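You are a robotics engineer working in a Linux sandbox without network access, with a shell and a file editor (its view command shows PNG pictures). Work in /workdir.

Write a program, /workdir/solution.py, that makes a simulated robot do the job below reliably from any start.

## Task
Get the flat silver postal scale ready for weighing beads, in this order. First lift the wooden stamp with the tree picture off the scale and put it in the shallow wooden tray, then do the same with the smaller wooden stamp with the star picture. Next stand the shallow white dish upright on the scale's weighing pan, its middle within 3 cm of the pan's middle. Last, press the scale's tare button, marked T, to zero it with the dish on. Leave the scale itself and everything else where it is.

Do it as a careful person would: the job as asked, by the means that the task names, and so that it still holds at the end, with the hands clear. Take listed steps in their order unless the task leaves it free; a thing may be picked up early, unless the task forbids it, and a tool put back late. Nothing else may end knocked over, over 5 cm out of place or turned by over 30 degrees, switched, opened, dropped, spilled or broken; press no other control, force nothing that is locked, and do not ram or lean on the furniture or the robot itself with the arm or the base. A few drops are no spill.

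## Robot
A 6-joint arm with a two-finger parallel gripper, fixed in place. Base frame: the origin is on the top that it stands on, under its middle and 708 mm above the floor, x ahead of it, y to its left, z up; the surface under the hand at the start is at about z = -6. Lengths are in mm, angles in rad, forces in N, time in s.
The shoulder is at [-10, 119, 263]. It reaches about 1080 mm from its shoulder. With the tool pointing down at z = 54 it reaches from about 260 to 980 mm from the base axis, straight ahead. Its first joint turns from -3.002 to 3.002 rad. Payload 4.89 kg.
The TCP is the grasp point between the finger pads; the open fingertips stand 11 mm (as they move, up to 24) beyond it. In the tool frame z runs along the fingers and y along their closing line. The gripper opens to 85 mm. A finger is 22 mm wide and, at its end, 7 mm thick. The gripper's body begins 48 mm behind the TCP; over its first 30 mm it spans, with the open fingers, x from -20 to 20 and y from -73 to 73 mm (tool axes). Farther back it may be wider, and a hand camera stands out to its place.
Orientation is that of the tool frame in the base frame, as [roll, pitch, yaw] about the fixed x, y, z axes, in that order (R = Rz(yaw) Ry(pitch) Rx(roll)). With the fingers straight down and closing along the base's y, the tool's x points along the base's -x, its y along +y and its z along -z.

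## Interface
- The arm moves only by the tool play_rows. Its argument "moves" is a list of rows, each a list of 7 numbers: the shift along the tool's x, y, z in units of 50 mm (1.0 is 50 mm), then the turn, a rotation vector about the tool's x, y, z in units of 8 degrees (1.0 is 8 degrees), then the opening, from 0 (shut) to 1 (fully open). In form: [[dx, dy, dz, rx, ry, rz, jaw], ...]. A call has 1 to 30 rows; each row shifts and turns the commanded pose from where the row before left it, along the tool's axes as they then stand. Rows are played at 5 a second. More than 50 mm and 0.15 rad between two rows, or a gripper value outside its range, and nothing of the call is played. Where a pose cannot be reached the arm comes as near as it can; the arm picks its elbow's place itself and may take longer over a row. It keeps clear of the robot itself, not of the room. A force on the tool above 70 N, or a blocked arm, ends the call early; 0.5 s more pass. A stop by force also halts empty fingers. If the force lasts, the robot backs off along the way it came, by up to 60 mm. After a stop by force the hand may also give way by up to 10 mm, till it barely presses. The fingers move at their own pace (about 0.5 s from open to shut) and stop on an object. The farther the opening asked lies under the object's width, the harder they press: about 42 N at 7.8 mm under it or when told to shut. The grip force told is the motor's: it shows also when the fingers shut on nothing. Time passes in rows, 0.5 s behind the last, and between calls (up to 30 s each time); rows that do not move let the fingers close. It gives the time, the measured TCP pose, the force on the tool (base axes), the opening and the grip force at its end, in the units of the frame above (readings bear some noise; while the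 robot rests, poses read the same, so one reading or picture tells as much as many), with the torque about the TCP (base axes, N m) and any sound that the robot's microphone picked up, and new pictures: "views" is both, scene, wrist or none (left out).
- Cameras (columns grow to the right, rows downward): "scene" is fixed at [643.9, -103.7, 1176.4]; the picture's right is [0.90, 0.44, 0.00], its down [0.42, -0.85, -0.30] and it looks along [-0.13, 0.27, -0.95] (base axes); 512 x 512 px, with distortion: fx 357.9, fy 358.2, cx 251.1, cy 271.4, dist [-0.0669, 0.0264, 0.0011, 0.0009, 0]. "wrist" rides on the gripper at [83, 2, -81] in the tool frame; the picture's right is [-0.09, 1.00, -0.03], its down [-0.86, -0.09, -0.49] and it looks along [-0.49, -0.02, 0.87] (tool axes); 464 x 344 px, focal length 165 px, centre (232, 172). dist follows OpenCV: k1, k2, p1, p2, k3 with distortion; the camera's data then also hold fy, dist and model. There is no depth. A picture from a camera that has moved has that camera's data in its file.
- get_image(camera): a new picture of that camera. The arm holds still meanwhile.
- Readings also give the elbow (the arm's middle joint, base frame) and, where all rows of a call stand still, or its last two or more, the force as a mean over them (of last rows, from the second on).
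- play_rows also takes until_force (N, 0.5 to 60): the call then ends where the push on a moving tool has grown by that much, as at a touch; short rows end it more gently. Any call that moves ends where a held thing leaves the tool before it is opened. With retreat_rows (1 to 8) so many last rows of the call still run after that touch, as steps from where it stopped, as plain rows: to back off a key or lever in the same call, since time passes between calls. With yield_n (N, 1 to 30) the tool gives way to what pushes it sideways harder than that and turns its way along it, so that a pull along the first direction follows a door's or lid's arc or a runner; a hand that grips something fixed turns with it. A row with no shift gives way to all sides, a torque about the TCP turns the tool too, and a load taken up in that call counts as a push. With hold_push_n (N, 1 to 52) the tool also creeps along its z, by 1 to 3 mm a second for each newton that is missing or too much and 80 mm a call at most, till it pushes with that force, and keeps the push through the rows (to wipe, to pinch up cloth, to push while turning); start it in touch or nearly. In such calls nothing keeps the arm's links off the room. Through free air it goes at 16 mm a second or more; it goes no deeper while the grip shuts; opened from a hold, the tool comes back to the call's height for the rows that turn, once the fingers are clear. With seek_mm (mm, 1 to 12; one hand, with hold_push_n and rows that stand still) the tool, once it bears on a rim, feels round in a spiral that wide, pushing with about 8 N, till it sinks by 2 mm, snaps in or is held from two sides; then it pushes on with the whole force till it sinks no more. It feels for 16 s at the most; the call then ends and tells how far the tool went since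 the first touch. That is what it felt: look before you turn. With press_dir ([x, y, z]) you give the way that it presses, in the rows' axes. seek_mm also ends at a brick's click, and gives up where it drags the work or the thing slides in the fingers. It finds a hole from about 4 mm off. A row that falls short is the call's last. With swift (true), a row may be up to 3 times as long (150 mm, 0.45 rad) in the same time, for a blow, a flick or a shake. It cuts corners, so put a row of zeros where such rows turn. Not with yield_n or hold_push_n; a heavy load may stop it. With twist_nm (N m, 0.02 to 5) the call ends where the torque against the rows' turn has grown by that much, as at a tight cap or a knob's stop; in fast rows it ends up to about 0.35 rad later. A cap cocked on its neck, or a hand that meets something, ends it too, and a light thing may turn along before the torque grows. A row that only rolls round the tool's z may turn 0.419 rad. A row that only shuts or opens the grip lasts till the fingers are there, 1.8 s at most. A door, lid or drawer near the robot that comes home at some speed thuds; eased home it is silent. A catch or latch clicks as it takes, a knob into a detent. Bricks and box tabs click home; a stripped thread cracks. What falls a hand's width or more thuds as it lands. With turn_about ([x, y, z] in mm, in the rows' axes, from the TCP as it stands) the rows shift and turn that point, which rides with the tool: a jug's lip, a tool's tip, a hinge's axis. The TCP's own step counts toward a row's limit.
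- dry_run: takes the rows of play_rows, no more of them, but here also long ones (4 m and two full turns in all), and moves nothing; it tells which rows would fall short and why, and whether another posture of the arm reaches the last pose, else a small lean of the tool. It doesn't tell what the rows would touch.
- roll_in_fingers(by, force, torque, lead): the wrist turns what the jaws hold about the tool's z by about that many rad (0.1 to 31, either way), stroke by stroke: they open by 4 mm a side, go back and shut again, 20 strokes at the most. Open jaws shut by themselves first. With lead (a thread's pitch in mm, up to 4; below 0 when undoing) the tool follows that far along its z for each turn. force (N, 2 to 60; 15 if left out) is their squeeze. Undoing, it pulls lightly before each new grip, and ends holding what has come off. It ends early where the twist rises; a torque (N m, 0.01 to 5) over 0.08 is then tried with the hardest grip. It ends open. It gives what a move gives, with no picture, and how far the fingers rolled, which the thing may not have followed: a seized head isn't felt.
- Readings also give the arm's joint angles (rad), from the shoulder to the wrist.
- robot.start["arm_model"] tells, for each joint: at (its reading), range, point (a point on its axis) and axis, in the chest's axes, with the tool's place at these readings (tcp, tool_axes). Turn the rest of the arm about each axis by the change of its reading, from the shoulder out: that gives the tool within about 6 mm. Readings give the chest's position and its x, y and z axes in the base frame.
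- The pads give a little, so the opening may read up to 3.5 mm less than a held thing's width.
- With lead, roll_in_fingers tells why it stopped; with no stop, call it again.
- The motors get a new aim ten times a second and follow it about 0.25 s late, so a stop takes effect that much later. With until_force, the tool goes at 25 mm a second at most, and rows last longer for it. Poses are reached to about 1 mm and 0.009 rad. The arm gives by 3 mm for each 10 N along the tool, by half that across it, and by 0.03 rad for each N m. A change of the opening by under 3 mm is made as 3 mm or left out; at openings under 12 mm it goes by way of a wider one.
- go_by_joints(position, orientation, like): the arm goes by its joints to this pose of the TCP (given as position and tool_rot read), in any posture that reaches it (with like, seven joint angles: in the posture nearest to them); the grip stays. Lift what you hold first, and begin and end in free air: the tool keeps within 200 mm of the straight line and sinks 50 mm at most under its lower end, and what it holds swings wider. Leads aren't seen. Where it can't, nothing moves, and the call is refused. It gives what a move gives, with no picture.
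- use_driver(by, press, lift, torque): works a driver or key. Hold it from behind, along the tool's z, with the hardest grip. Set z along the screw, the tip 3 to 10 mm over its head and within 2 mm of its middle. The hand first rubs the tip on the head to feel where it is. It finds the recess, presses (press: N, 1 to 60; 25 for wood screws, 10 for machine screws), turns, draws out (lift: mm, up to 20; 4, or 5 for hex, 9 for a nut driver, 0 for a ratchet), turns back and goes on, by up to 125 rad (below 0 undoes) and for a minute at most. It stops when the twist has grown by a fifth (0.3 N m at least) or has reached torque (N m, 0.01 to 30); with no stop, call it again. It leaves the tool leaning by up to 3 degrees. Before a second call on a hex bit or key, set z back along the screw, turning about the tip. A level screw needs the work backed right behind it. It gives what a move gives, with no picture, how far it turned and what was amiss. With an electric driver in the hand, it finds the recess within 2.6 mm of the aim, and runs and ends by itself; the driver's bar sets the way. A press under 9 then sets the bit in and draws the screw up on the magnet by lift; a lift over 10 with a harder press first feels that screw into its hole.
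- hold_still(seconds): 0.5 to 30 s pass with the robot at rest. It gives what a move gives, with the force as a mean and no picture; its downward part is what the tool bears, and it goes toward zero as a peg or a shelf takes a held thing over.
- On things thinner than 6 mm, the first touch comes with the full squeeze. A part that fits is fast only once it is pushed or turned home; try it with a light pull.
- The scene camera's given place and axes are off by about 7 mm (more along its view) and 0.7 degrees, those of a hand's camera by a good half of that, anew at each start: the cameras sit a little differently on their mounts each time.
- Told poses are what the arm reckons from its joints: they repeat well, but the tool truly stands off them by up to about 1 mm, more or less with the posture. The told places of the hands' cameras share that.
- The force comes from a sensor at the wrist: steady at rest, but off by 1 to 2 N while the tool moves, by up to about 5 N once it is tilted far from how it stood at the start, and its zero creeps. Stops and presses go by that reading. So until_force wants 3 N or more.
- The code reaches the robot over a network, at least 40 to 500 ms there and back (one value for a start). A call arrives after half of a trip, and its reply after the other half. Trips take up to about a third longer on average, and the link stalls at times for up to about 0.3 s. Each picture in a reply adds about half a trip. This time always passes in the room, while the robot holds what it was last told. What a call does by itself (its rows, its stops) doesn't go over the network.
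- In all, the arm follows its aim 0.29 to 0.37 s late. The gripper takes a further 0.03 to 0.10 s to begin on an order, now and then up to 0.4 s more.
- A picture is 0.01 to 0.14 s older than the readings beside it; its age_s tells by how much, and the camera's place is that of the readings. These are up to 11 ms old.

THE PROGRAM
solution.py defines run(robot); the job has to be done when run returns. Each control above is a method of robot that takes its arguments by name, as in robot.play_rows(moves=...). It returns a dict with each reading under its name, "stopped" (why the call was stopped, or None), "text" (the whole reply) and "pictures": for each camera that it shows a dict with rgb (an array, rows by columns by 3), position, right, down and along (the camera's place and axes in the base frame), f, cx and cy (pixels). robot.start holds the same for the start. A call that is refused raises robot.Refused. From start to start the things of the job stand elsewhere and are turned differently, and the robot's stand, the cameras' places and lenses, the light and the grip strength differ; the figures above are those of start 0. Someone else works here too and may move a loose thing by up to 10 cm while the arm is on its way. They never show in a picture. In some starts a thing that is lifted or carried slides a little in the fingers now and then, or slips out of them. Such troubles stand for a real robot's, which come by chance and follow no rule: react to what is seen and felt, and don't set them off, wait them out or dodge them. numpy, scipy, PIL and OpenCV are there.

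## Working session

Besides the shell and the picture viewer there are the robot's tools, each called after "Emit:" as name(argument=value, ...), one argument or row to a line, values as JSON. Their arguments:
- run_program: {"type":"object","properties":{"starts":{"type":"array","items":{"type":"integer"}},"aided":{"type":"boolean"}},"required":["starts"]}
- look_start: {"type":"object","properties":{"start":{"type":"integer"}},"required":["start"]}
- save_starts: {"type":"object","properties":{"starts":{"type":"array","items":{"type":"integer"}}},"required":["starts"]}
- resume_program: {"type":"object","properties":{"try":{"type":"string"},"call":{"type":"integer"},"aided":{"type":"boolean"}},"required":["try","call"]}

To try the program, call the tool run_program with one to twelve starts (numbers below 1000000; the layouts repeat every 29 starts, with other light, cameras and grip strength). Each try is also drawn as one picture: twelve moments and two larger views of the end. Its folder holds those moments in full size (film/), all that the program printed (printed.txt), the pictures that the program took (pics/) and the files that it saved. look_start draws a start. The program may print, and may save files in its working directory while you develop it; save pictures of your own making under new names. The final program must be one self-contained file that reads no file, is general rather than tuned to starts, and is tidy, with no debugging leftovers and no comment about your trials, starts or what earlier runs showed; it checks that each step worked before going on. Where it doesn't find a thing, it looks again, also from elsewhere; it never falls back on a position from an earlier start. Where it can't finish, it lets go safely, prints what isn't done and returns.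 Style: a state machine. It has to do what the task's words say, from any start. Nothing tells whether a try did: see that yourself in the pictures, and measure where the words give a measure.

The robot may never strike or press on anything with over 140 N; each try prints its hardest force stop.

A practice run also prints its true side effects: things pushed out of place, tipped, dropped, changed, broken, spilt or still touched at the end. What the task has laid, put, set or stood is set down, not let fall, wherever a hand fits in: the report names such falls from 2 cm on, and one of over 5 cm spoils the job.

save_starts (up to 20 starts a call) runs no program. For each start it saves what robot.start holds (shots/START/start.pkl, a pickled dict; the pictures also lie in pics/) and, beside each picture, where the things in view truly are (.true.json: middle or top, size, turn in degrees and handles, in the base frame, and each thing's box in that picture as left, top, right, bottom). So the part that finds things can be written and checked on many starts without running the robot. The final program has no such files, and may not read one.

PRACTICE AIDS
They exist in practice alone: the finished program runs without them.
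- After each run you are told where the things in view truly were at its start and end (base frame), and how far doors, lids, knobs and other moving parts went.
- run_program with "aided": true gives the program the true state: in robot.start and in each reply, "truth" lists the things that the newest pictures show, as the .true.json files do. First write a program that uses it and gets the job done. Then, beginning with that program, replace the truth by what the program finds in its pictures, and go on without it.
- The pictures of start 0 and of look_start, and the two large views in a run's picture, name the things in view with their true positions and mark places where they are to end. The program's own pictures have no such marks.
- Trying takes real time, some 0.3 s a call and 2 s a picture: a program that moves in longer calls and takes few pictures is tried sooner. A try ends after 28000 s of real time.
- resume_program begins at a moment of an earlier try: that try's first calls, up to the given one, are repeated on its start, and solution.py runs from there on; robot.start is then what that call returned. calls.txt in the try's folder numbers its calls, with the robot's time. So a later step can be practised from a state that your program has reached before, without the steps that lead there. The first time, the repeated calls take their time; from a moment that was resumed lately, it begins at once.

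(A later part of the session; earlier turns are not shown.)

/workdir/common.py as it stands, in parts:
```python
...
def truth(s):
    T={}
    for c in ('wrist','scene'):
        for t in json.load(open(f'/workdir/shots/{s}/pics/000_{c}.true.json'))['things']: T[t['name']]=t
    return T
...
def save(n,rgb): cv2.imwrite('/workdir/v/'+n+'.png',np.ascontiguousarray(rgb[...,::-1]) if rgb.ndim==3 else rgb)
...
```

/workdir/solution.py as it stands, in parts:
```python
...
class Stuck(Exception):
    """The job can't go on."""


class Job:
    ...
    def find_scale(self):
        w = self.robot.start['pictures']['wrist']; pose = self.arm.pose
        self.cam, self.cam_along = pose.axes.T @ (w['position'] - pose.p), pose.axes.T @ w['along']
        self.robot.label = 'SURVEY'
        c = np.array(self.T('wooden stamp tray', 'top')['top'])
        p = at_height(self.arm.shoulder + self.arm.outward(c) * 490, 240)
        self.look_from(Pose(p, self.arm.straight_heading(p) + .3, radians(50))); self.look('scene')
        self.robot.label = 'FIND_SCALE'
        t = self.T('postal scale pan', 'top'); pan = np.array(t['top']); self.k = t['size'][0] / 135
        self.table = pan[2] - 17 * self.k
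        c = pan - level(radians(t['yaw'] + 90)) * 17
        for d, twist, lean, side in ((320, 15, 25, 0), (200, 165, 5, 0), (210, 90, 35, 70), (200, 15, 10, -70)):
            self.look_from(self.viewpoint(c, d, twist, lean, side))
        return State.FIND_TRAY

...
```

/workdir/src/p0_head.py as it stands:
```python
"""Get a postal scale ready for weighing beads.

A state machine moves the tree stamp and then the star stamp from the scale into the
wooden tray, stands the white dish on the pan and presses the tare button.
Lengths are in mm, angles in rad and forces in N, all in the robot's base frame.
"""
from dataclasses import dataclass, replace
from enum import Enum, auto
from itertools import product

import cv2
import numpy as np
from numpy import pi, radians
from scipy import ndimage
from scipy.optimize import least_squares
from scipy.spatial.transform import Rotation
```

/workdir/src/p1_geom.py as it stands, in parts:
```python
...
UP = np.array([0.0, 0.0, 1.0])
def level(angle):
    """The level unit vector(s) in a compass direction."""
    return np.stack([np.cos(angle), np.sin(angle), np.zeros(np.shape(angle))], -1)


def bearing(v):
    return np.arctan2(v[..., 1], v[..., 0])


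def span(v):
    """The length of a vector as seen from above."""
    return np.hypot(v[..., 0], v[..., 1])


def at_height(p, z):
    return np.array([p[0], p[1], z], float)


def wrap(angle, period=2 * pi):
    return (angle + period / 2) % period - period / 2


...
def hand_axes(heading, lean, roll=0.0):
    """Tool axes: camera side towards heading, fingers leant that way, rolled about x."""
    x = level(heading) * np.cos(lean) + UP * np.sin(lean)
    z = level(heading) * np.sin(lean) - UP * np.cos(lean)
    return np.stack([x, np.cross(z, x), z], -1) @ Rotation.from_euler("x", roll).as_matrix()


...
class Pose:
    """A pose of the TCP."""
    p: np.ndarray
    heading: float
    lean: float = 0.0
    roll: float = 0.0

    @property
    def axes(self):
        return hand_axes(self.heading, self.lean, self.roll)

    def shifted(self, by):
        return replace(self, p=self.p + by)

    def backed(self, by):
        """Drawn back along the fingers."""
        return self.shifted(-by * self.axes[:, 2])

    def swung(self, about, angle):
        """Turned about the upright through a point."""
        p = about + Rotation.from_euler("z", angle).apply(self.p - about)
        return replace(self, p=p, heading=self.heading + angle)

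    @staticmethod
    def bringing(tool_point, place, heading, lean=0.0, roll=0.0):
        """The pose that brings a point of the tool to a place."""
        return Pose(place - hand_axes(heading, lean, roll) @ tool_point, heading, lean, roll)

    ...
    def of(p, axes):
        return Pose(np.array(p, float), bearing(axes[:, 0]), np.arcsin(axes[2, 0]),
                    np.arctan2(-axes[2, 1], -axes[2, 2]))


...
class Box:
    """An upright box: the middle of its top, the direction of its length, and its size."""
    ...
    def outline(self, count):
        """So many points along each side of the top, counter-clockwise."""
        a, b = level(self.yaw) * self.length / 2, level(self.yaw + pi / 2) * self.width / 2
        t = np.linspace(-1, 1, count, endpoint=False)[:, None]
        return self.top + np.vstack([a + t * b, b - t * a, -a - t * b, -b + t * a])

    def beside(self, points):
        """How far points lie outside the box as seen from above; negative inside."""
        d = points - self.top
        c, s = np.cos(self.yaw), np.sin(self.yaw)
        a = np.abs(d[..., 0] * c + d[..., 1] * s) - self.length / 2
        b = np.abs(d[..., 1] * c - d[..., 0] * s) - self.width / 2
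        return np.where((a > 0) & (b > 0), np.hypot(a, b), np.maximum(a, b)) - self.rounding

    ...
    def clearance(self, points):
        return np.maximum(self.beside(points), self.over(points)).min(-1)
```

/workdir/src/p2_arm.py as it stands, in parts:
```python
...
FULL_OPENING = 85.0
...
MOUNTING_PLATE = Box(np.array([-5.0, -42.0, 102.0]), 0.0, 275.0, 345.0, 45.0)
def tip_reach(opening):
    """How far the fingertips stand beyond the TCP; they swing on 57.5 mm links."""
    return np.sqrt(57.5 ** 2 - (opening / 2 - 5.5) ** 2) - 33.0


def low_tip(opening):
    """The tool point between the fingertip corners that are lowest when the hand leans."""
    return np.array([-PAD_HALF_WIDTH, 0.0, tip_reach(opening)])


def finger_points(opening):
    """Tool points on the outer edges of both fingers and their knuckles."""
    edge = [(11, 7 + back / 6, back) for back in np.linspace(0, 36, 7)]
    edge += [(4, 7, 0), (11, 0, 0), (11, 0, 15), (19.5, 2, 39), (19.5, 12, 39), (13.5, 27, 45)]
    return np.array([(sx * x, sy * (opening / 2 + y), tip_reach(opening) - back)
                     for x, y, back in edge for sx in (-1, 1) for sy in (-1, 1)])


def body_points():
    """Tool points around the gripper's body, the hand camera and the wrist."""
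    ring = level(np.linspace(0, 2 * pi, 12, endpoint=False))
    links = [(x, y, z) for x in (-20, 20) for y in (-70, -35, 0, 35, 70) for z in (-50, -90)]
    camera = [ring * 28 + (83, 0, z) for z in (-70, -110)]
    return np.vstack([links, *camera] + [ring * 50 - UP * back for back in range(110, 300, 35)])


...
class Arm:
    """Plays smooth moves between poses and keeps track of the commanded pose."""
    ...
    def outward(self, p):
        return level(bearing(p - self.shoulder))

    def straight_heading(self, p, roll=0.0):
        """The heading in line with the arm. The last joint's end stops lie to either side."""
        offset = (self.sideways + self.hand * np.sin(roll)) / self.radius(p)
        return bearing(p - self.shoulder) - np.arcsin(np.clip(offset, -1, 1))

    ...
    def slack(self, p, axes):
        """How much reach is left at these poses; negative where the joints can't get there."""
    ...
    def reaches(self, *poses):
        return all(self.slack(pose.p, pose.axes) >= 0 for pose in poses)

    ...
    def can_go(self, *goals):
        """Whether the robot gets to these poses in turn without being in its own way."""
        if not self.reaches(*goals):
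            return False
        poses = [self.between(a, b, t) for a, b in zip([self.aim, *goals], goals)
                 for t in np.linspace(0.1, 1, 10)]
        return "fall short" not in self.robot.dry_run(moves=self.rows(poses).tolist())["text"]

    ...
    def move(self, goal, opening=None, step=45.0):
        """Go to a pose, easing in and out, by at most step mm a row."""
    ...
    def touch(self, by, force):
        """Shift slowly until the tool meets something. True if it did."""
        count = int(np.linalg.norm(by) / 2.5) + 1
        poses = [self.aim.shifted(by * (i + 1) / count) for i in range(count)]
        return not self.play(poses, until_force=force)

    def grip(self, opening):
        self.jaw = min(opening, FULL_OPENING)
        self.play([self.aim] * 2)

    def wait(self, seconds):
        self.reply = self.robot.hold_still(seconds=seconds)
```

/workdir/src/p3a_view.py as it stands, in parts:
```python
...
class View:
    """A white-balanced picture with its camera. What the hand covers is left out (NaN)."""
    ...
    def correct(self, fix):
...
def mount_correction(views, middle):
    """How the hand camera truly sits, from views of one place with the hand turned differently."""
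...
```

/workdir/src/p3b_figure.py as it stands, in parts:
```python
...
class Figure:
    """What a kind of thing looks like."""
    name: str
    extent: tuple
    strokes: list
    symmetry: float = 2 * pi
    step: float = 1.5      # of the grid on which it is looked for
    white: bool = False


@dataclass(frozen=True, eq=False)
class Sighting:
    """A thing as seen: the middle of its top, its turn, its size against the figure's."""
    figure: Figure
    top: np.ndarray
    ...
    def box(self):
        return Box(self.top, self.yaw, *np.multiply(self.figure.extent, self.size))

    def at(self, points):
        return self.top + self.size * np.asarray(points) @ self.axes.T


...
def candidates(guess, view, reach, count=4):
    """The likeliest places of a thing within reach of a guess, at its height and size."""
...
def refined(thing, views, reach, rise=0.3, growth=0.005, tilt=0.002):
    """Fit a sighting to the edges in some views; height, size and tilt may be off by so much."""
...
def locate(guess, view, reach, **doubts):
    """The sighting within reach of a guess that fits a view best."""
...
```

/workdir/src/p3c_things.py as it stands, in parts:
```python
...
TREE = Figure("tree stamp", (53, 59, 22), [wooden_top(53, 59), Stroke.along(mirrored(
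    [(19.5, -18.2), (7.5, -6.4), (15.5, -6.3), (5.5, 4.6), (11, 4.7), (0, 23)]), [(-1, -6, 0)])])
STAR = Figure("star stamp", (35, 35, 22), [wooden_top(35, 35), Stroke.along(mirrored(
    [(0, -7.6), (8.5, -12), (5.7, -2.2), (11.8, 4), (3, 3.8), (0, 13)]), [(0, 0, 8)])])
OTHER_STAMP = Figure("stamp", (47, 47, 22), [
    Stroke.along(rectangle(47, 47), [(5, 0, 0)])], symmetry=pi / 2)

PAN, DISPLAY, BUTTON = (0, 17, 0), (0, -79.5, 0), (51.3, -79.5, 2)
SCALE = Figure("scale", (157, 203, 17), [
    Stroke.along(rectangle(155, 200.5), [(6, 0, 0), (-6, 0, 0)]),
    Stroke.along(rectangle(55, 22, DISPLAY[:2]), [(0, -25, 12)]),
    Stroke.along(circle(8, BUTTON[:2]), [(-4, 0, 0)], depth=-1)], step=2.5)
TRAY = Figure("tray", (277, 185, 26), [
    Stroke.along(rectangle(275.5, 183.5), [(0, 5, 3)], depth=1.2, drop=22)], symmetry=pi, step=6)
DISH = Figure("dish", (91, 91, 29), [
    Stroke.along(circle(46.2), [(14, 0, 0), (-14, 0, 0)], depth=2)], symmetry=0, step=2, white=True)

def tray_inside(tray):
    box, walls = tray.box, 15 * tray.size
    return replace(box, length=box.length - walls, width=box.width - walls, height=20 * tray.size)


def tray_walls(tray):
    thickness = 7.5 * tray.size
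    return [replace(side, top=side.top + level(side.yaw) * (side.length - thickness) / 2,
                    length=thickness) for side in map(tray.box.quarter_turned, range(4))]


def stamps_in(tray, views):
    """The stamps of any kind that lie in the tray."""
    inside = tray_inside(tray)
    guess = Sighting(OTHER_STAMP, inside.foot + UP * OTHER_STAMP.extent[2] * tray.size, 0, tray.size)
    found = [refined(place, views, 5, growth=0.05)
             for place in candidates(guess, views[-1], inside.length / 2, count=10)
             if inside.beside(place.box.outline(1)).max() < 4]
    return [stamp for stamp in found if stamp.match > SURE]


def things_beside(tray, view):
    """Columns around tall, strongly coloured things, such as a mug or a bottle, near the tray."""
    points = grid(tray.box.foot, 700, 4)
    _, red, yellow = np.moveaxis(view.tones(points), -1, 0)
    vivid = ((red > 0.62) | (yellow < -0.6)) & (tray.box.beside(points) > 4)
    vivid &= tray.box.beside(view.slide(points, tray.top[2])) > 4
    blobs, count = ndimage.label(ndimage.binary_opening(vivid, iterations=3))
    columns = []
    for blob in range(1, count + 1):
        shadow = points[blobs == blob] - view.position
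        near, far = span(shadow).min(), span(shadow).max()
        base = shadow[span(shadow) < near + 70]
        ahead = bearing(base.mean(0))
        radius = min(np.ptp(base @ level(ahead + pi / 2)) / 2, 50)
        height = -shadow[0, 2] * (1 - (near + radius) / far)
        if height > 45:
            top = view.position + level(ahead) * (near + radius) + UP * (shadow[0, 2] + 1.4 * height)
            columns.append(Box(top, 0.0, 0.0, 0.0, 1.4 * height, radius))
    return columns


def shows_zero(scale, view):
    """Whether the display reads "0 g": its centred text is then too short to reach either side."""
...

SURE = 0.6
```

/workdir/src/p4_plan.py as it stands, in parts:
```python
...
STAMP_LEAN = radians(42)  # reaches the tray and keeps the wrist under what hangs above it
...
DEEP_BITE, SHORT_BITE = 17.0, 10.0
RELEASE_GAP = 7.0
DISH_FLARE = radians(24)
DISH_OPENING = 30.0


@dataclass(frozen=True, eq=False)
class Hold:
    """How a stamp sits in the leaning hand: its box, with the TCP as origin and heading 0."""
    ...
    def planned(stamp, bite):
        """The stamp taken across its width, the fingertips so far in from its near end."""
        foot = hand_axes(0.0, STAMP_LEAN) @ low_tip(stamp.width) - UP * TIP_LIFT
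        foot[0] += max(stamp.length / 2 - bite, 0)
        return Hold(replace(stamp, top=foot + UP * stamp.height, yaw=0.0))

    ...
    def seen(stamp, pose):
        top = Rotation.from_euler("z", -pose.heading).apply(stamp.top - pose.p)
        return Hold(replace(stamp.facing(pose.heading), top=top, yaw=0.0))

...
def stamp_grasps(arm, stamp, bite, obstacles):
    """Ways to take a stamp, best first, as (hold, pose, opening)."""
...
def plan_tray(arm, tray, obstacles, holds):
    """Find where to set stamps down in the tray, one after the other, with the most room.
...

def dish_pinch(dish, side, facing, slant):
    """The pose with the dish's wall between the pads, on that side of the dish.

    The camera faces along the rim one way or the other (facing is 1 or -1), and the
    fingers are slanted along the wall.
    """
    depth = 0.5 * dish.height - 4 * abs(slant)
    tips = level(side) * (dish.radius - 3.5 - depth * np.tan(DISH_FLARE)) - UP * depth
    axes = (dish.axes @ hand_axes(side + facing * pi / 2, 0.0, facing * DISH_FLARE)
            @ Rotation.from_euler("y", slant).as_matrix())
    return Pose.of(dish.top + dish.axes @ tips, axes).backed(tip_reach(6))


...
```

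View /workdir/v/a.png

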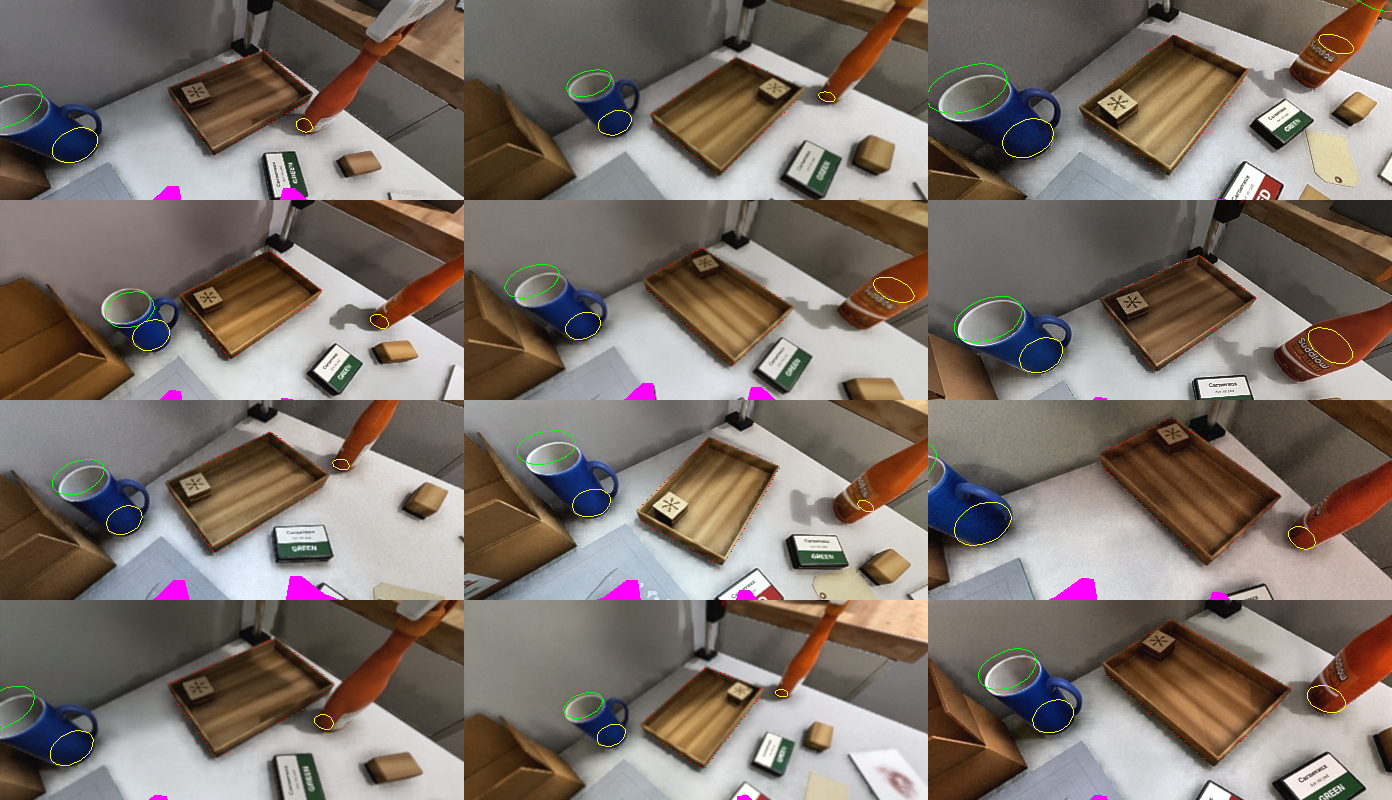

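```bash
cd /workdir; cp src/p4_plan.py src/old_p4_plan.py; python - <<'E'
s=open('src/p3c_things.py').read()
s=s.replace('''    blobs, count = ndimage.label(ndimage.binary_opening(vivid, iterations=3))
''','''    vivid = ndimage.binary_closing(vivid, iterations=8)
    blobs, count = ndimage.label(ndimage.binary_opening(vivid, iterations=4))
''').replace("radius = min(np.ptp(base @ level(ahead + pi / 2)) / 2, 50)","radius = np.clip(np.ptp(base @ level(ahead + pi / 2)) / 2, 32, 50)").replace("stamp.match > SURE]","stamp.match > 0.85]").replace("SURE = 0.6\n","")
open('src/p3c_things.py','w').write(s)
s=open('src/p3b_figure.py').read()
s=s.replace('''    def at(self, points):
        return self.top + self.size * np.asarray(points) @ self.axes.T
''','''    @property
    def sure(self):
        return self.match > self.figure.least_match

    def at(self, points):
        return self.top + self.size * np.asarray(points) @ self.axes.T

    def shift_from(self, other):
        """How far its edge has moved since another sighting."""
        turn = wrap(self.yaw - other.yaw, self.figure.symmetry) if self.figure.symmetry else 0
        return span(self.top - other.top) + abs(turn) * self.box.length / 2
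''').replace('''    white: bool = False
''','''    white: bool = False
    least_match: float = 0.62

    def standing(self, foot, size):
        """A guess that such a thing stands at foot."""
        return Sighting(self, foot + UP * self.extent[2] * size, 0.0, size)
''')
open('src/p3b_figure.py','w').write(s)
s=open('src/p3c_things.py').read()
s=s.replace("    guess = Sighting(OTHER_STAMP, inside.foot + UP * OTHER_STAMP.extent[2] * tray.size, 0, tray.size)","    guess = OTHER_STAMP.standing(inside.foot, tray.size)")
s=s.replace("stamp.match > 0.85]","stamp.sure]").replace("symmetry=pi / 2)","symmetry=pi / 2, least_match=0.85)").replace("symmetry=pi, step=6)","\n    symmetry=pi, step=6, least_match=0.75)").replace("symmetry=0, step=2, white=True)","\n    symmetry=0, step=2, white=True, least_match=0.7)").replace(", \n",",\n")
open('src/p3c_things.py','w').write(s)

s=open('src/p4_plan.py').read()
a=s.index("def dish_pinch(")
s=s[:a]+'''@dataclass(frozen=True)
class Pinch:
    """A way to hold the dish by its wall."""
    side: float    # of the dish
    facing: int    # which way along the rim the camera faces, 1 or -1
    slant: float   # of the fingers along the wall

    def pose(self, dish):
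        depth = 0.5 * dish.box.height - 4 * abs(self.slant)
        tips = level(self.side) * (dish.box.length / 2 - 3.5 - depth * np.tan(DISH_FLARE))
        axes = (hand_axes(self.side + self.facing * pi / 2, 0.0, self.facing * DISH_FLARE)
                @ Rotation.from_euler("y", self.slant).as_matrix())
        return Pose.of(dish.top + dish.axes @ (tips - UP * depth), dish.axes @ axes).backed(tip_reach(6))


def dish_pinches(arm, dish, obstacles):
    """Ways to take the dish, best first."""
    hand = np.vstack([finger_points(DISH_OPENING), body_points()])
    ways = []
    for way in product(DISH_SIDES, (1, -1), (0.25, 0.5, -0.25)):
        pinch = Pinch(*way)
        pose = pinch.pose(dish)
        if arm.reaches(pose, pose.backed(50)):
            points = pose.p + hand @ pose.axes.T
            room = min([12.0] + [box.clearance(points) for box in obstacles])
            from_plate = np.hypot(np.maximum(MOUNTING_PLATE.beside(points), 0),
                                  np.maximum(points[:, 2] - MOUNTING_PLATE.top[2], 0)).min()
            ways.append((3 * room + min(from_plate, 70) - 20 * abs(pinch.slant - 0.25)
                         - abs(arm.radius(pose.backed(arm.hand).p) - 520) / 15
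                         - 3 * abs(arm.twist(pose) - pi) + pose.p[2] - dish.top[2], pinch))
    return [pinch for _, pinch in sorted(ways, key=lambda way: -way[0])]


'''
s=s.replace("DISH_OPENING = 30.0\n","DISH_OPENING = 30.0\nDISH_SIDES = np.arange(0, 2 * pi, pi / 12)\n")
open('src/p4_plan.py','w').write(s)
E
cat > src/p5_job.py <<'E'
# --------------------------------------------------------------------------- the job

USUAL_SIZE = 1.08   # of things against their figures, until the scale is measured
HOVER = 45.0
TRAY_TWIST = 0.3
PRESS_FORCES = (10, 16, 25, 38, 52)
MOST_VISITS = 12    # to any one state


class State(Enum):
    FIND_SCALE = auto()
    FIND_TRAY = auto()
    FIND_STAMP = auto()
    APPROACH_STAMP = auto()
    PICK_STAMP = auto()
    CARRY_STAMP = auto()
    PLACE_STAMP = auto()
    CHECK_STAMP = auto()
    FIND_DISH = auto()
    APPROACH_DISH = auto()
    PICK_DISH = auto()
    PLACE_DISH = auto()
    CHECK_DISH = auto()
    PRESS_TARE = auto()
    CHECK_ZERO = auto()
    DONE = auto()


class Stuck(Exception):
    """The job can't go on."""


class Slipped(Exception):
    """What the hand held has left it."""


class Job:
    """What is known of the workplace, and one method for each state, which gives the next."""

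    def __init__(self, robot):
        self.robot, self.arm = robot, Arm(robot)
        pictures, pose = robot.start["pictures"], self.arm.pose
        self.camera = pose.axes.T @ (pictures["wrist"]["position"] - pose.p)
        self.sight = Rotation.from_euler("y", radians(15)).apply(pose.axes.T @ pictures["wrist"]["along"])
        self.fix = np.zeros(6)
        self.view = View(pictures["wrist"], pose, self.arm.opening)
        self.overviews = [View(pictures["scene"]), self.view]
        self.table, self.size = 0.0, USUAL_SIZE
        self.scale = self.tray = self.dish = None
        self.stamps, self.placed, self.clutter = [], [], []
        self.hold = self.grasp = self.opening = self.pinch = self.held_width = None
        self.bite = DEEP_BITE
        self.presses = 0
        self.to_do = ["put the tree stamp in the tray", "put the star stamp in the tray",
                      "stand the dish on the pan", "zero the scale"]

    # ---- moving

    def go(self, pose, opening=None, step=45.0):
        """Move through free air, keeping watch on what the hand holds."""
        for _ in range(2):
            arrived = self.arm.move(pose, opening, step)
            stopped = self.arm.reply["stopped"]
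            if not arrived:
                self.arm.wait(1)
            self.check_grip()
            if arrived:
                return
            if stopped:
                raise Stuck(f"the arm was stopped ({stopped})")
        raise Stuck("the arm can't get to where it has to be")

    def check_grip(self):
        if self.held_width and self.arm.opening < 0.4 * self.held_width:
            self.held_width = None
            raise Slipped

    def take(self, least, most):
        """Shut the fingers. True if they hold something of such a width."""
        self.arm.grip(0)
        if least < self.arm.opening < most:
            self.held_width = self.arm.opening
        return bool(self.held_width)

    def release(self, gap):
        self.arm.grip(self.arm.opening + gap)
        self.held_width = None

    def low_pose(self, place, back, height, lean=STAMP_LEAN):
        """A pose that faces a place from the robot's side, with the wrist kept low."""
        p = at_height(place - self.arm.outward(place) * back, self.table + height)
        return Pose(p, self.arm.straight_heading(p) + TRAY_TWIST, lean)

    def lookout(self, direction, lean):
        """A high pose near the robot, from where the hand camera sees far."""
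        return self.low_pose(self.arm.shoulder + 490 * direction, 0, 245, radians(lean))

    @property
    def gate(self):
        """The pose through which the hand comes to the tray and leaves it."""
        return self.low_pose(self.tray.top, 290, 92)

    def leave_tray(self):
        if self.tray and span(self.arm.aim.p - self.tray.top) < 270:
            self.go(self.gate)

    # ---- looking

    def look(self, pose=None):
        if pose:
            self.go(pose)
        picture = self.robot.get_image(camera="wrist")["pictures"]["wrist"]
        self.view = View(picture, self.arm.pose, self.arm.opening, self.fix)
        return self.view

    def look_down(self, place, distance, twist, lean, aside=0):
        """A view of a place from above, as nearly with this twist and lean (degrees) as can be."""
        self.leave_tray()
        for more in (0, 20, -20, 40, -40, 70, -70, 110, -110, 150):
            heading = bearing(self.arm.outward(place)) + radians(twist + more)
            pose = Pose.bringing(self.camera + self.sight * distance + (0, aside, 0), place,
                                 heading, radians(lean))
            if self.arm.can_go(pose):
                return self.look(pose)
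        return self.look()

    def look_at_scale(self, lean):
        twist = np.degrees(self.arm.aim.heading - bearing(self.arm.outward(self.scale.top)))
        self.arm.jaw = FULL_OPENING
        return self.look_down(self.scale.at((0, -8, 0)), 225, twist, lean)

    def scene(self):
        return View(self.robot.get_image(camera="scene")["pictures"]["scene"])

    def measure(self, guess):
        """Look for a thing near a guess from two sides, whatever it lies on."""
        if self.arm.radius(guess.top) < 650:
            views = [self.look_down(guess.top, 220, *way) for way in ((170, 40), (180, 12))]
        else:
            views = [self.look(self.low_pose(guess.top, *way, radians(55)))
                     for way in ((190, 100), (100, 82))]
        found = [locate(replace(guess, top=guess.top + UP * rise), view, 120, rise=6, tilt=0.05)
                 for view in views for rise in (0, 15)]
        found = [refined(thing, views, 8, rise=8, growth=0.01, tilt=0.1) for thing in found]
        return max(found, key=lambda thing: thing.match)

    def search(self, figures, inspect, farthest):
        """Inspect the likeliest places for a thing, and look from elsewhere if it isn't there."""
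        for azimuth in (None, -15, 25, -55, 55):
            if azimuth is not None:
                self.leave_tray()
                self.overviews = [self.look(self.lookout(level(radians(azimuth)), 25)), self.scene()]
            tried = []
            for figure in figures:
                guess = figure.standing(np.array([500, 0, self.table]), self.size)
                places = [place for view in self.overviews for place in candidates(guess, view, 800, 8)
                          if 150 < self.arm.radius(place.top) < farthest]
                for place in sorted(places, key=lambda place: -place.match)[:6]:
                    if place.match > 0.45 and all(span(place.top - other) > 70 for other in tried):
                        tried.append(place.top)
                        thing = inspect(place)
                        if thing.sure:
                            return thing
        raise Stuck(f"the {figures[-1].name} is nowhere to be seen")

    def in_tray(self, stamp):
        inside = tray_inside(self.tray)
        return inside.beside(stamp.box.outline(1)).max() < 4 and stamp.box.foot[2] < inside.foot[2] + 7

    def on_pan(self, dish):
        offset = dish.box.foot - self.scale.at(PAN)
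        return span(offset) < 18 and abs(offset[2]) < 10

    # ---- the scale and the tray

    def find_scale(self):
        """Find the scale, view it from all round to correct the hand camera, and measure it."""
        def inspect(place):
            guess = SCALE.standing(at_height(place.top, self.table), self.size)
            return locate(guess, self.look_down(guess.top, 320, 15, 25), 130, growth=0.06)

        scale = self.search([TREE, SCALE], inspect, 980)
        views = [self.view] + [self.look_down(scale.top, *way) for way in
                               ((200, 165, 5), (215, 90, 42, 60), (200, 15, 10, -70))]
        self.fix = mount_correction(views, scale.top)
        for view in views:
            view.correct(self.fix)
        scale = refined(scale, views, 12, rise=10, growth=0.05)
        if not scale.sure:
            self.overviews = [self.view, self.scene()]
            return State.FIND_SCALE
        self.scale, self.table, self.size = scale, scale.box.foot[2], scale.size
        self.overviews.append(views[0])
        for figure in (TREE, STAR):
            found = [locate(figure.standing(scale.top, scale.size), view, 120) for view in views[-2:]]
            self.stamps.append(max(found, key=lambda stamp: stamp.match))
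        return State.FIND_TRAY

    def find_tray(self):
        """Find the tray, measure it from near by, and note what is in and around it."""
        def inspect(place):
            view = self.look(self.lookout(self.arm.outward(place.top), 50))
            return locate(place, view, 130, growth=0.02)

        tray = self.tray or self.search([TRAY], inspect, 1300)
        far = self.look(self.low_pose(tray.top, 290, 150, radians(50)))
        tray = locate(tray, far, 130, growth=0.02)
        if tray.sure:
            near = self.look(self.low_pose(tray.top, 150, 100, radians(55)))
            tray = refined(tray, [far, near], 6, growth=0.01)
            self.tray = tray
            self.clutter = [stamp.box for stamp in stamps_in(tray, [far, near])] + things_beside(tray, far)
            self.leave_tray()
        if not tray.sure:
            self.tray, self.overviews = None, [far, self.scene()]
            return State.FIND_TRAY
        return State.CARRY_STAMP if self.held_width else State.APPROACH_STAMP

    # ---- the stamps

    def plan_place(self, hold):
        later = [Hold.planned(stamp.box, self.bite) for stamp in self.stamps[1:]]
        obstacles = self.clutter + [stamp.box for stamp in self.placed]
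        return plan_tray(self.arm, self.tray, obstacles, [hold] + later)

    def find_stamp(self):
        """The stamp isn't where it was expected: look for it near by, and then everywhere."""
        self.arm.grip(FULL_OPENING)
        figure, place = self.stamps[0].figure, self.stamps[0].top
        stamp = self.measure(figure.standing(at_height(place, self.table + 3), self.size))
        if not stamp.sure:
            self.leave_tray()
            self.overviews = [self.view, self.scene()]
            stamp = self.search([figure], self.measure, 1200)
        self.stamps[0] = stamp
        return self.next_stamp() if self.in_tray(stamp) else State.APPROACH_STAMP

    def approach_stamp(self):
        """Hover over the stamp, ready to take it, and see that it is still there."""
        stamp = self.stamps[0]
        if not stamp.sure:
            return State.FIND_STAMP
        button = Box(self.scale.at(BUTTON) + UP * 3, 0.0, 0.0, 0.0, 5.0, 8 * self.size)
        obstacles = [button, self.scale.box, *tray_walls(self.tray), *self.clutter,
                     *(other.box for other in self.stamps[1:] + self.placed)]
        for self.bite in (DEEP_BITE, SHORT_BITE):
            ways = stamp_grasps(self.arm, stamp.box, self.bite, obstacles)
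            way = next((way for way in ways if self.arm.can_go(way[1].shifted(UP * HOVER), way[1])), None)
            if way is None:
                raise Stuck(f"the {stamp.figure.name} is out of reach")
            self.hold, self.grasp, self.opening = way
            if self.plan_place(self.hold)[0] > 7:
                break
        self.go(self.grasp.shifted(UP * HOVER), FULL_OPENING)
        self.look()
        self.stamps[1:] = [updated(other, self.view) for other in self.stamps[1:]]
        now = locate(stamp, self.view, 120, growth=0.02)
        if not now.sure:
            return State.FIND_STAMP
        self.stamps[0] = now
        return State.PICK_STAMP if now.shift_from(stamp) < 2.5 else State.APPROACH_STAMP

    def pick_stamp(self):
        arm, stamp, width = self.arm, self.stamps[0], self.hold.box.width
        self.go(self.grasp.shifted(UP * 30), self.opening)
        arm.touch(self.grasp.p - arm.aim.p, 6)
        if arm.pose.p[2] < self.grasp.p[2] + 4:
            now = refined(stamp, [self.look()], 4, growth=0.02)
            if now.sure and now.shift_from(stamp) < 5 and self.take(width - 6, width + 5):
                self.stamps[0], self.hold = now, Hold.seen(now.box, arm.pose)
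                return State.CARRY_STAMP
        arm.grip(self.opening)
        self.go(self.grasp.shifted(UP * HOVER))
        return State.FIND_STAMP

    def carry_stamp(self):
        """Lift the stamp, bring it before the tray, and see that the tray is still there."""
        arm, gate = self.arm, self.gate
        if span(arm.aim.p - self.tray.top) < 270:
            self.go(replace(arm.aim, p=at_height(arm.aim.p, self.table + 68)))
        else:
            self.go(replace(arm.aim, p=at_height(arm.aim.p, gate.p[2])))
        if arm.twist(arm.aim) > 2:
            radius = arm.radius(arm.aim.p)
            p = arm.aim.p + arm.outward(arm.aim.p) * (np.clip(radius, 520, 650) - radius)
            self.go(Pose(p, arm.straight_heading(p) + 1.2, STAMP_LEAN))
        self.go(gate)
        tray = updated(self.tray, self.look())
        if tray.shift_from(self.tray) > 15:
            self.tray = tray
            return State.FIND_TRAY
        return State.PLACE_STAMP

    def stamp_in_hand(self):
        """See how the stamp sits in the fingers now, as it may have slid."""
        pose, stamp = self.arm.pose, self.stamps[0]
        turn = Rotation.from_euler("z", pose.heading)
        guess = replace(stamp, top=pose.p + turn.apply(self.hold.box.top))
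        found = [locate(replace(guess, top=guess.top - UP * sunk), self.view, 20,
                        rise=5, growth=0.0005, tilt=0.1) for sunk in (0, 8)]
        stamp = max(found, key=lambda stamp: stamp.match)
        if stamp.sure:
            self.stamps[0], self.hold = stamp, Hold.seen(stamp.box, pose)

    def place_stamp(self):
        """Hover over a free place in the tray, lower the stamp until it stands, and let go."""
        arm = self.arm
        for _ in range(2):
            self.stamp_in_hand()
            self.placed = [updated(stamp, self.view) for stamp in self.placed]
            room, foot, heading = self.plan_place(self.hold)
            if room < -5:
                raise Stuck("no free place in the tray is within reach")
            pose = self.hold.pose(foot, heading)
            self.look(pose.shifted(UP * 36))
        touched = arm.touch(-UP * 50, 3.5)
        self.check_grip()
        early = arm.pose.p[2] - pose.p[2] > 12
        if touched and not early:
            self.release(RELEASE_GAP + 1)
        self.go(pose.shifted(UP * 36), step=20)
        return State.FIND_TRAY if self.held_width else State.CHECK_STAMP

    def check_stamp(self):
        self.arm.grip(FULL_OPENING)
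        guess = self.stamps[0].figure.standing(
            at_height(self.arm.pose.p, tray_inside(self.tray).foot[2]), self.stamps[0].size)
        stamp = locate(guess, self.look(), 80, rise=3, tilt=0.03)
        self.stamps[0] = stamp if stamp.sure else guess
        return self.next_stamp() if stamp.sure and self.in_tray(stamp) else State.FIND_STAMP

    def next_stamp(self):
        self.placed.append(self.stamps.pop(0))
        self.to_do.pop(0)
        self.leave_tray()
        return State.APPROACH_STAMP if self.stamps else State.FIND_DISH

    # ---- the dish

    def find_dish(self):
        self.arm.grip(FULL_OPENING)
        dish = self.dish and self.measure(DISH.standing(at_height(self.dish.top, self.table), self.size))
        if not (dish and dish.sure):
            self.overviews.append(self.scene())
            dish = self.search([DISH], self.measure, 950)
        self.dish = dish if np.hypot(*dish.tilt) > 0.1 else replace(dish, tilt=(0.0, 0.0))
        return State.CHECK_DISH if self.on_pan(dish) else State.APPROACH_DISH

    def approach_dish(self):
        """Hover over the dish's wall, ready to take it, and see that it is still there."""
        dish = self.dish
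        for self.pinch in dish_pinches(self.arm, dish, [MOUNTING_PLATE, self.scale.box]):
            pose = self.pinch.pose(dish)
            if self.arm.can_go(pose.backed(50), pose):
                break
        else:
            raise Stuck("the dish is out of reach")
        self.go(pose.backed(50), DISH_OPENING)
        now = locate(dish, self.look(), 120)
        if not now.sure or now.shift_from(dish) > 8:
            self.dish = now if now.sure else dish
            return State.FIND_DISH
        self.dish = now
        return State.PICK_DISH

    def pick_dish(self):
        arm, dish, pose = self.arm, self.dish, self.pinch.pose(self.dish)
        self.go(pose.backed(28))
        arm.touch(pose.p - arm.aim.p, 6)
        if np.linalg.norm(arm.pose.p - pose.p) < 5 and self.take(2, 12):
            self.go(pose.shifted(UP * 10))
            under_plate = dish.box.length / 2 + 20 - MOUNTING_PLATE.beside(dish.top)
            if under_plate > 0:
                self.go(arm.aim.shifted(level(bearing(self.scale.top - dish.top)) * 1.4 * under_plate))
            self.go(arm.aim.shifted(UP * 35))
            return State.PLACE_DISH
        arm.grip(DISH_OPENING)
        self.go(pose.backed(50), step=20)
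        return State.FIND_DISH

    def place_dish(self):
        """Bring the dish over the pan's middle, lower it until it stands, and let go."""
        arm = self.arm
        goal = DISH.standing(self.scale.at(PAN), self.dish.size)
        poses = [replace(self.pinch, side=side).pose(goal) for side in DISH_SIDES]
        pose = max(poses, key=lambda pose: min(arm.slack(pose.p, pose.axes), 30)
                   - abs(arm.twist(pose) - arm.twist(arm.aim)))
        self.go(pose.shifted(UP * 26))
        arm.touch(-UP * 38, 3.5)
        self.check_grip()
        self.release(20)
        self.go(arm.aim.backed(50), step=20)
        self.dish = goal
        return State.CHECK_DISH

    def check_dish(self):
        views = [self.look_at_scale(lean) for lean in (35, 12)]
        self.scale = updated(self.scale, views[1])
        dish = refined(locate(self.dish, views[1], 100), views, 4, rise=5, tilt=0.05)
        if not (dish.sure and self.on_pan(dish)):
            return State.FIND_DISH
        self.dish, self.to_do = dish, self.to_do[-1:]
        return State.PRESS_TARE

    # ---- the tare

    def press_tare(self):
        """Press the button with the shut fingers, harder each time that it wasn't enough."""
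        arm = self.arm
        if self.presses == len(PRESS_FORCES):
            raise Stuck("the scale doesn't answer to its tare button")
        force = PRESS_FORCES[self.presses]
        self.presses += 1
        for turn in (0, 0.5, -0.5, 1, -1, 2, -2):
            pose = Pose.bringing(low_tip(0), self.scale.at(BUTTON), arm.aim.heading + turn, radians(10))
            if arm.can_go(pose.shifted(UP * 50), pose):
                break
        self.go(pose.shifted(UP * 50), 0)
        self.go(pose.shifted(UP * 8))
        arm.touch(-UP * (16 + 0.4 * force), force)
        self.go(pose.shifted(UP * 50))
        return State.CHECK_ZERO

    def check_zero(self):
        self.arm.wait(1.5)
        for lean in (12, 30):
            view = self.look_at_scale(lean)
            self.scale = updated(self.scale, view)
            if not self.on_pan(updated(self.dish, view)):
                return State.CHECK_DISH
            if shows_zero(self.scale, view):
                self.to_do.clear()
                return State.DONE
        return State.PRESS_TARE

    # ---- trouble

    def after_slip(self):
        """What has slipped out lies somewhere under the hand."""
        if self.stamps:
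            self.stamps[0] = replace(self.stamps[0], top=self.arm.pose.p)
            return State.FIND_STAMP
        self.dish = replace(self.dish, top=self.arm.pose.p)
        return State.FIND_DISH

    def let_go(self):
        """Set down whatever the hand holds, right where it is, and lift the hand clear."""
        if self.held_width:
            self.arm.touch(-UP * (self.arm.pose.p[2] - self.table), 3.5)
            self.release(12)
        if self.arm.pose.p[2] < self.table + 66:
            self.arm.move(replace(self.arm.aim, p=at_height(self.arm.aim.p, self.table + 68)), step=20)


def run(robot):
    job, state, visits = Job(robot), State.FIND_SCALE, Counter()
    try:
        while state is not State.DONE:
            visits[state] += 1
            if visits[state] > MOST_VISITS:
                raise Stuck(f"the step {state.name} keeps failing")
            try:
                state = getattr(job, state.name.lower())()
            except Slipped:
                state = job.after_slip()
        print("The stamps are in the tray, the dish is on the pan and the scale reads zero.")
    except (Stuck, robot.Refused) as trouble:
        print(f"Stopping, as {trouble}. Not done: {'; '.join(job.to_do)}.")
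        job.let_go()
E
python - <<'E'
s=open('src/p0_head.py').read()
s=s.replace("from dataclasses","from collections import Counter\nfrom dataclasses")
open('src/p0_head.py','w').write(s)
s=open('src/p3b_figure.py').read()
s+='''def updated(thing, view):
    """The thing as a view shows it now; as it was, if the view doesn't show it."""
    now = locate(thing, view, 120)
    return now if now.sure else thing


'''
open('src/p3b_figure.py','w').write(s)
E
cat > src/p9_log.py <<'E'


class _Logged:
    def __init__(s, robot):
        s._r = robot; s.log = []; s.notes = []; s.truth = {}; s.fresh = []; s.label = 'START'; s.reply = robot.start; s._note(robot.start)
    def _note(s, r, k={}):
        if 'position' in r: s.reply = r
        for t in r.get('truth') or []:
            s.truth[t['name'], 'top' if 'top' in t else 'centre'] = t
        if r.get('pictures'): s.fresh = [t['name'] for t in r.get('truth') or []]
        if r.get('heard') or r.get('stopped') or 'until_force' in k: s.notes.append(f"   reply heard={r.get('heard')} stopped={str(r.get('stopped'))[:40]} z={r['position'][2]:.1f} F={np.round(r['contact_force'])} w={r['gripper_width']}")
        for c, p in (r.get('pictures') or {}).items():
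            s.log.append(dict(label=s.label, camera=c, pic=p, truth=dict(s.truth), fresh=s.fresh, reply={k: v for k, v in s.reply.items() if k not in ('pictures', 'truth', 'text')}))
        return r
    def __getattr__(s, n):
        a = getattr(s._r, n)
        return a if n in ('start', 'Refused') else lambda **k: s._note(a(**k), k)
def _err(r, s):
    o = f"{s.figure.name[:5]} m{s.match:.2f} t{np.degrees(np.hypot(*s.tilt)):.0f}"
    T = r.truth
    try:
        k = T['wooden stamp tray', 'top']['size'][0] / 262
        if s.figure is SCALE: t = T['postal scale pan', 'top']; d = s.at(PAN) - t['top']
        elif s.figure is TRAY: t = T['wooden stamp tray', 'top']; d = s.top - UP * 20 * k - t['top']
        else: t = T[{'dish': 'bead dish'}.get(s.figure.name, s.figure.name), 'centre']; d = s.at((0, 0, -s.figure.extent[2] / 2)) - t['centre']; o += f"/{t['tilt']}"
        return o + f" err {d[0]:.1f} {d[1]:.1f} {d[2]:.1f} y{np.degrees(wrap(s.yaw - radians(t['yaw']), s.figure.symmetry or 1e-9)):.1f} k{s.size / k:.3f}"
    except KeyError: return o + f" at {s.top.round()}"
_run = run
def run(robot):
    import pickle, traceback
    r = _Logged(robot); G = globals(); old = {}
    def state(name):
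        f = old[name] = getattr(Job, name)
        def g(job):
            r.label = name.upper(); r.notes.append(f"{r.label} #{len(r.log)} t={r.reply['t']:.0f}")
            out = f(job)
            if name == 'find_scale' and job.scale: np.save('fix.npy', job.fix); r.notes.append(' = ' + _err(r, job.scale))
            if name == 'find_tray' and job.tray: r.notes.append(' = ' + _err(r, job.tray) + f' clutter {[(round(b.height), round(b.rounding)) for b in job.clutter]}')
            if name in ('find_dish', 'check_dish'): r.notes.append(' = ' + _err(r, job.dish))
            if name == 'find_stamp' and job.stamps: r.notes.append(' = ' + _err(r, job.stamps[0]))
            return out
        setattr(Job, name, g)
    for st in list(State)[:-1]: state(st.name.lower())
    state('after_slip')
    lo, pt = locate, plan_tray
    def locate2(guess, view, reach, **k):
        s = lo(guess, view, reach, **k); r.notes.append(f"   #{len(r.log) - 1} " + _err(r, s)); return s
    def plan2(*a):
        o = pt(*a); r.notes.append(f"   room {o[0]:.1f} z {a[3][0].pose(o[1], o[2]).p[2]:.1f}"); return o
    G['locate'], G['plan_tray'] = locate2, plan2
    try: _run(r)
    finally:
        G['locate'], G['plan_tray'] = lo, pt
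        for n, f in old.items(): setattr(Job, n, f)
        pickle.dump(r.log, open('log.pkl', 'wb')); open('notes.txt', 'w').write('\n'.join(r.notes) + '\n')
E
cat > build.sh <<'E'
#!/bin/sh
cd /workdir/src; cat p0_head.py p1_geom.py p2_arm.py p3a_view.py p3b_figure.py p3c_things.py p4_plan.py p5_job.py "$@" > ../solution.py; python -m py_compile ../solution.py; wc -l ../solution.py
E
chmod +x build.sh; ./build.sh p9_log.py
```

```text
1422 ../solution.py
```

Emit:
run_program(
  starts=[0,2],
  aided=true,
)

```text
start 0: the program ran to its end; ended at 194 s after 107 calls; force stops 0; side effects: none; picture: runs/012_start0/film.png
truly, at the start (base frame, mm): tree stamp middle [736.0, 57.0, 22.0], turned 93.0 degrees; wooden stamp tray top [921.0, 600.0, 0.0], turned 99.0 degrees; star stamp middle [728.0, -7.0, 22.0], turned 166.0 degrees; bead dish middle [338.0, -65.0, 9.0], turned 92.0 degrees; postal scale pan top [712.0, 14.0, 11.0], turned -9.0 degrees; postal scale tare button middle [747.0, -89.0, 12.0], slid to -0.0 (shut 0.0, open 2.0); large cellophane bag middle [392.0, 314.0, 12.0]; white wrapping paper middle [369.0, 301.0, 14.0]; paper gift bag middle [372.0, 313.0, 7.0]; glass craft board middle [417.0, 432.0, -3.0], turned -1.0 degrees; gingerbread stamp middle [571.0, 457.0, 33.0], turned -101.0 degrees; humbug stamp middle [559.0, 379.0, 9.0], turned -113.0 degrees; holly stamp middle [561.0, 450.0, 11.0], turned -61.0 degrees; joy stamp middle [599.0, 350.0, 11.0], turned -63.0 degrees; small cellophane bag middle [597.0, 480.0, 9.0]; mailing box front flap middle [459.0, 645.0, 88.0], turned to 116.0 degrees (shut 0.0, open 116.0)
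truly, at the end (base frame, mm): tree stamp middle [950.0, 554.0, 11.0], turned 42.0 degrees; wooden stamp tray top [921.0, 600.0, 0.0], turned 99.0 degrees; star stamp middle [900.0, 622.0, 11.0], turned 134.0 degrees; bead dish middle [713.0, 12.0, 25.0], turned 139.0 degrees; postal scale pan top [712.0, 14.0, 11.0], turned -9.0 degrees; postal scale tare button middle [747.0, -89.0, 12.0], slid to -0.0 (shut 0.0, open 2.0); postal scale middle [710.0, -3.0, 3.0], turned -9.0 degrees; brown chipboard tag middle [796.0, 246.0, -5.0], turned -42.0 degrees; cream chipboard tag middle [918.0, 243.0, -5.0], turned -49.0 degrees; ink mixing tile middle [1070.0, 134.0, -3.0], turned 8.0 degrees; joy stamp middle [599.0, 350.0, 11.0], turned -63.0 degrees; red ink pad lid middle [768.0, 386.0, 8.0], turned -7.0 degrees
truly, parts that move: postal scale tare button slides from 0 (shut) to 2 (open) mm: -0 at the start, -0 to 0.8 on the way, -0 at the end; mailing box front flap turns from 0 (shut) to 116 (open) degrees: 116 at the start, 116 to 116 on the way, 116 at the end; video light switch turns from -12 (shut) to 12 (open) degrees: 12 at the start, 12 to 12 on the way, 12 at the end; mailing box right flap turns from 0 (shut) to 106 (open) degrees: 106 at the start, 106 to 106 on the way, 106 at the end
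The stamps are in the tray, the dish is on the pan and the scale reads zero.

start 2: the program ran to its end; ended at 158 s after 95 calls; force stops 0; side effects: none; picture: runs/012_start2/film.png
truly, at the start (base frame, mm): tree stamp middle [446.0, -408.0, 27.0], turned -20.0 degrees; wooden stamp tray top [1103.0, -112.0, 3.0], turned 36.0 degrees; star stamp middle [561.0, -393.0, 27.0], turned 132.0 degrees; bead dish middle [294.0, -353.0, 13.0], turned 59.0 degrees; postal scale pan top [493.0, -415.0, 15.0], turned -57.0 degrees; postal scale tare button middle [435.0, -521.0, 16.0], slid to -0.0 (shut 0.0, open 2.0)
truly, at the end (base frame, mm): tree stamp middle [1105.0, -102.0, 15.0], turned 4.0 degrees; wooden stamp tray top [1103.0, -112.0, 3.0], turned 36.0 degrees; star stamp middle [1062.0, -192.0, 15.0], turned 104.0 degrees; bead dish middle [494.0, -416.0, 31.0], turned 76.0 degrees; postal scale pan top [493.0, -415.0, 15.0], turned -57.0 degrees; postal scale tare button middle [435.0, -521.0, 16.0], slid to -0.0 (shut 0.0, open 2.0); postal scale middle [478.0, -425.0, 6.0], turned -57.0 degrees; brown chipboard tag middle [696.0, -305.0, -3.0], turned -26.0 degrees; ink mixing tile middle [820.0, -574.0, 0.0], turned -69.0 degrees; cream chipboard tag middle [824.0, -364.0, -3.0], turned -74.0 degrees
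truly, parts that move: postal scale tare button slides from 0 (shut) to 2 (open) mm: -0 at the start, -0 to 1.1 on the way, -0 at the end; video light switch turns from -12 (shut) to 12 (open) degrees: 12 at the start, 12 to 12 on the way, 12 at the end; mailing box right flap turns from 0 (shut) to 106 (open) degrees: 106 at the start, 106 to 106 on the way, 106 at the end
The stamps are in the tray, the dish is on the pan and the scale reads zero.
```

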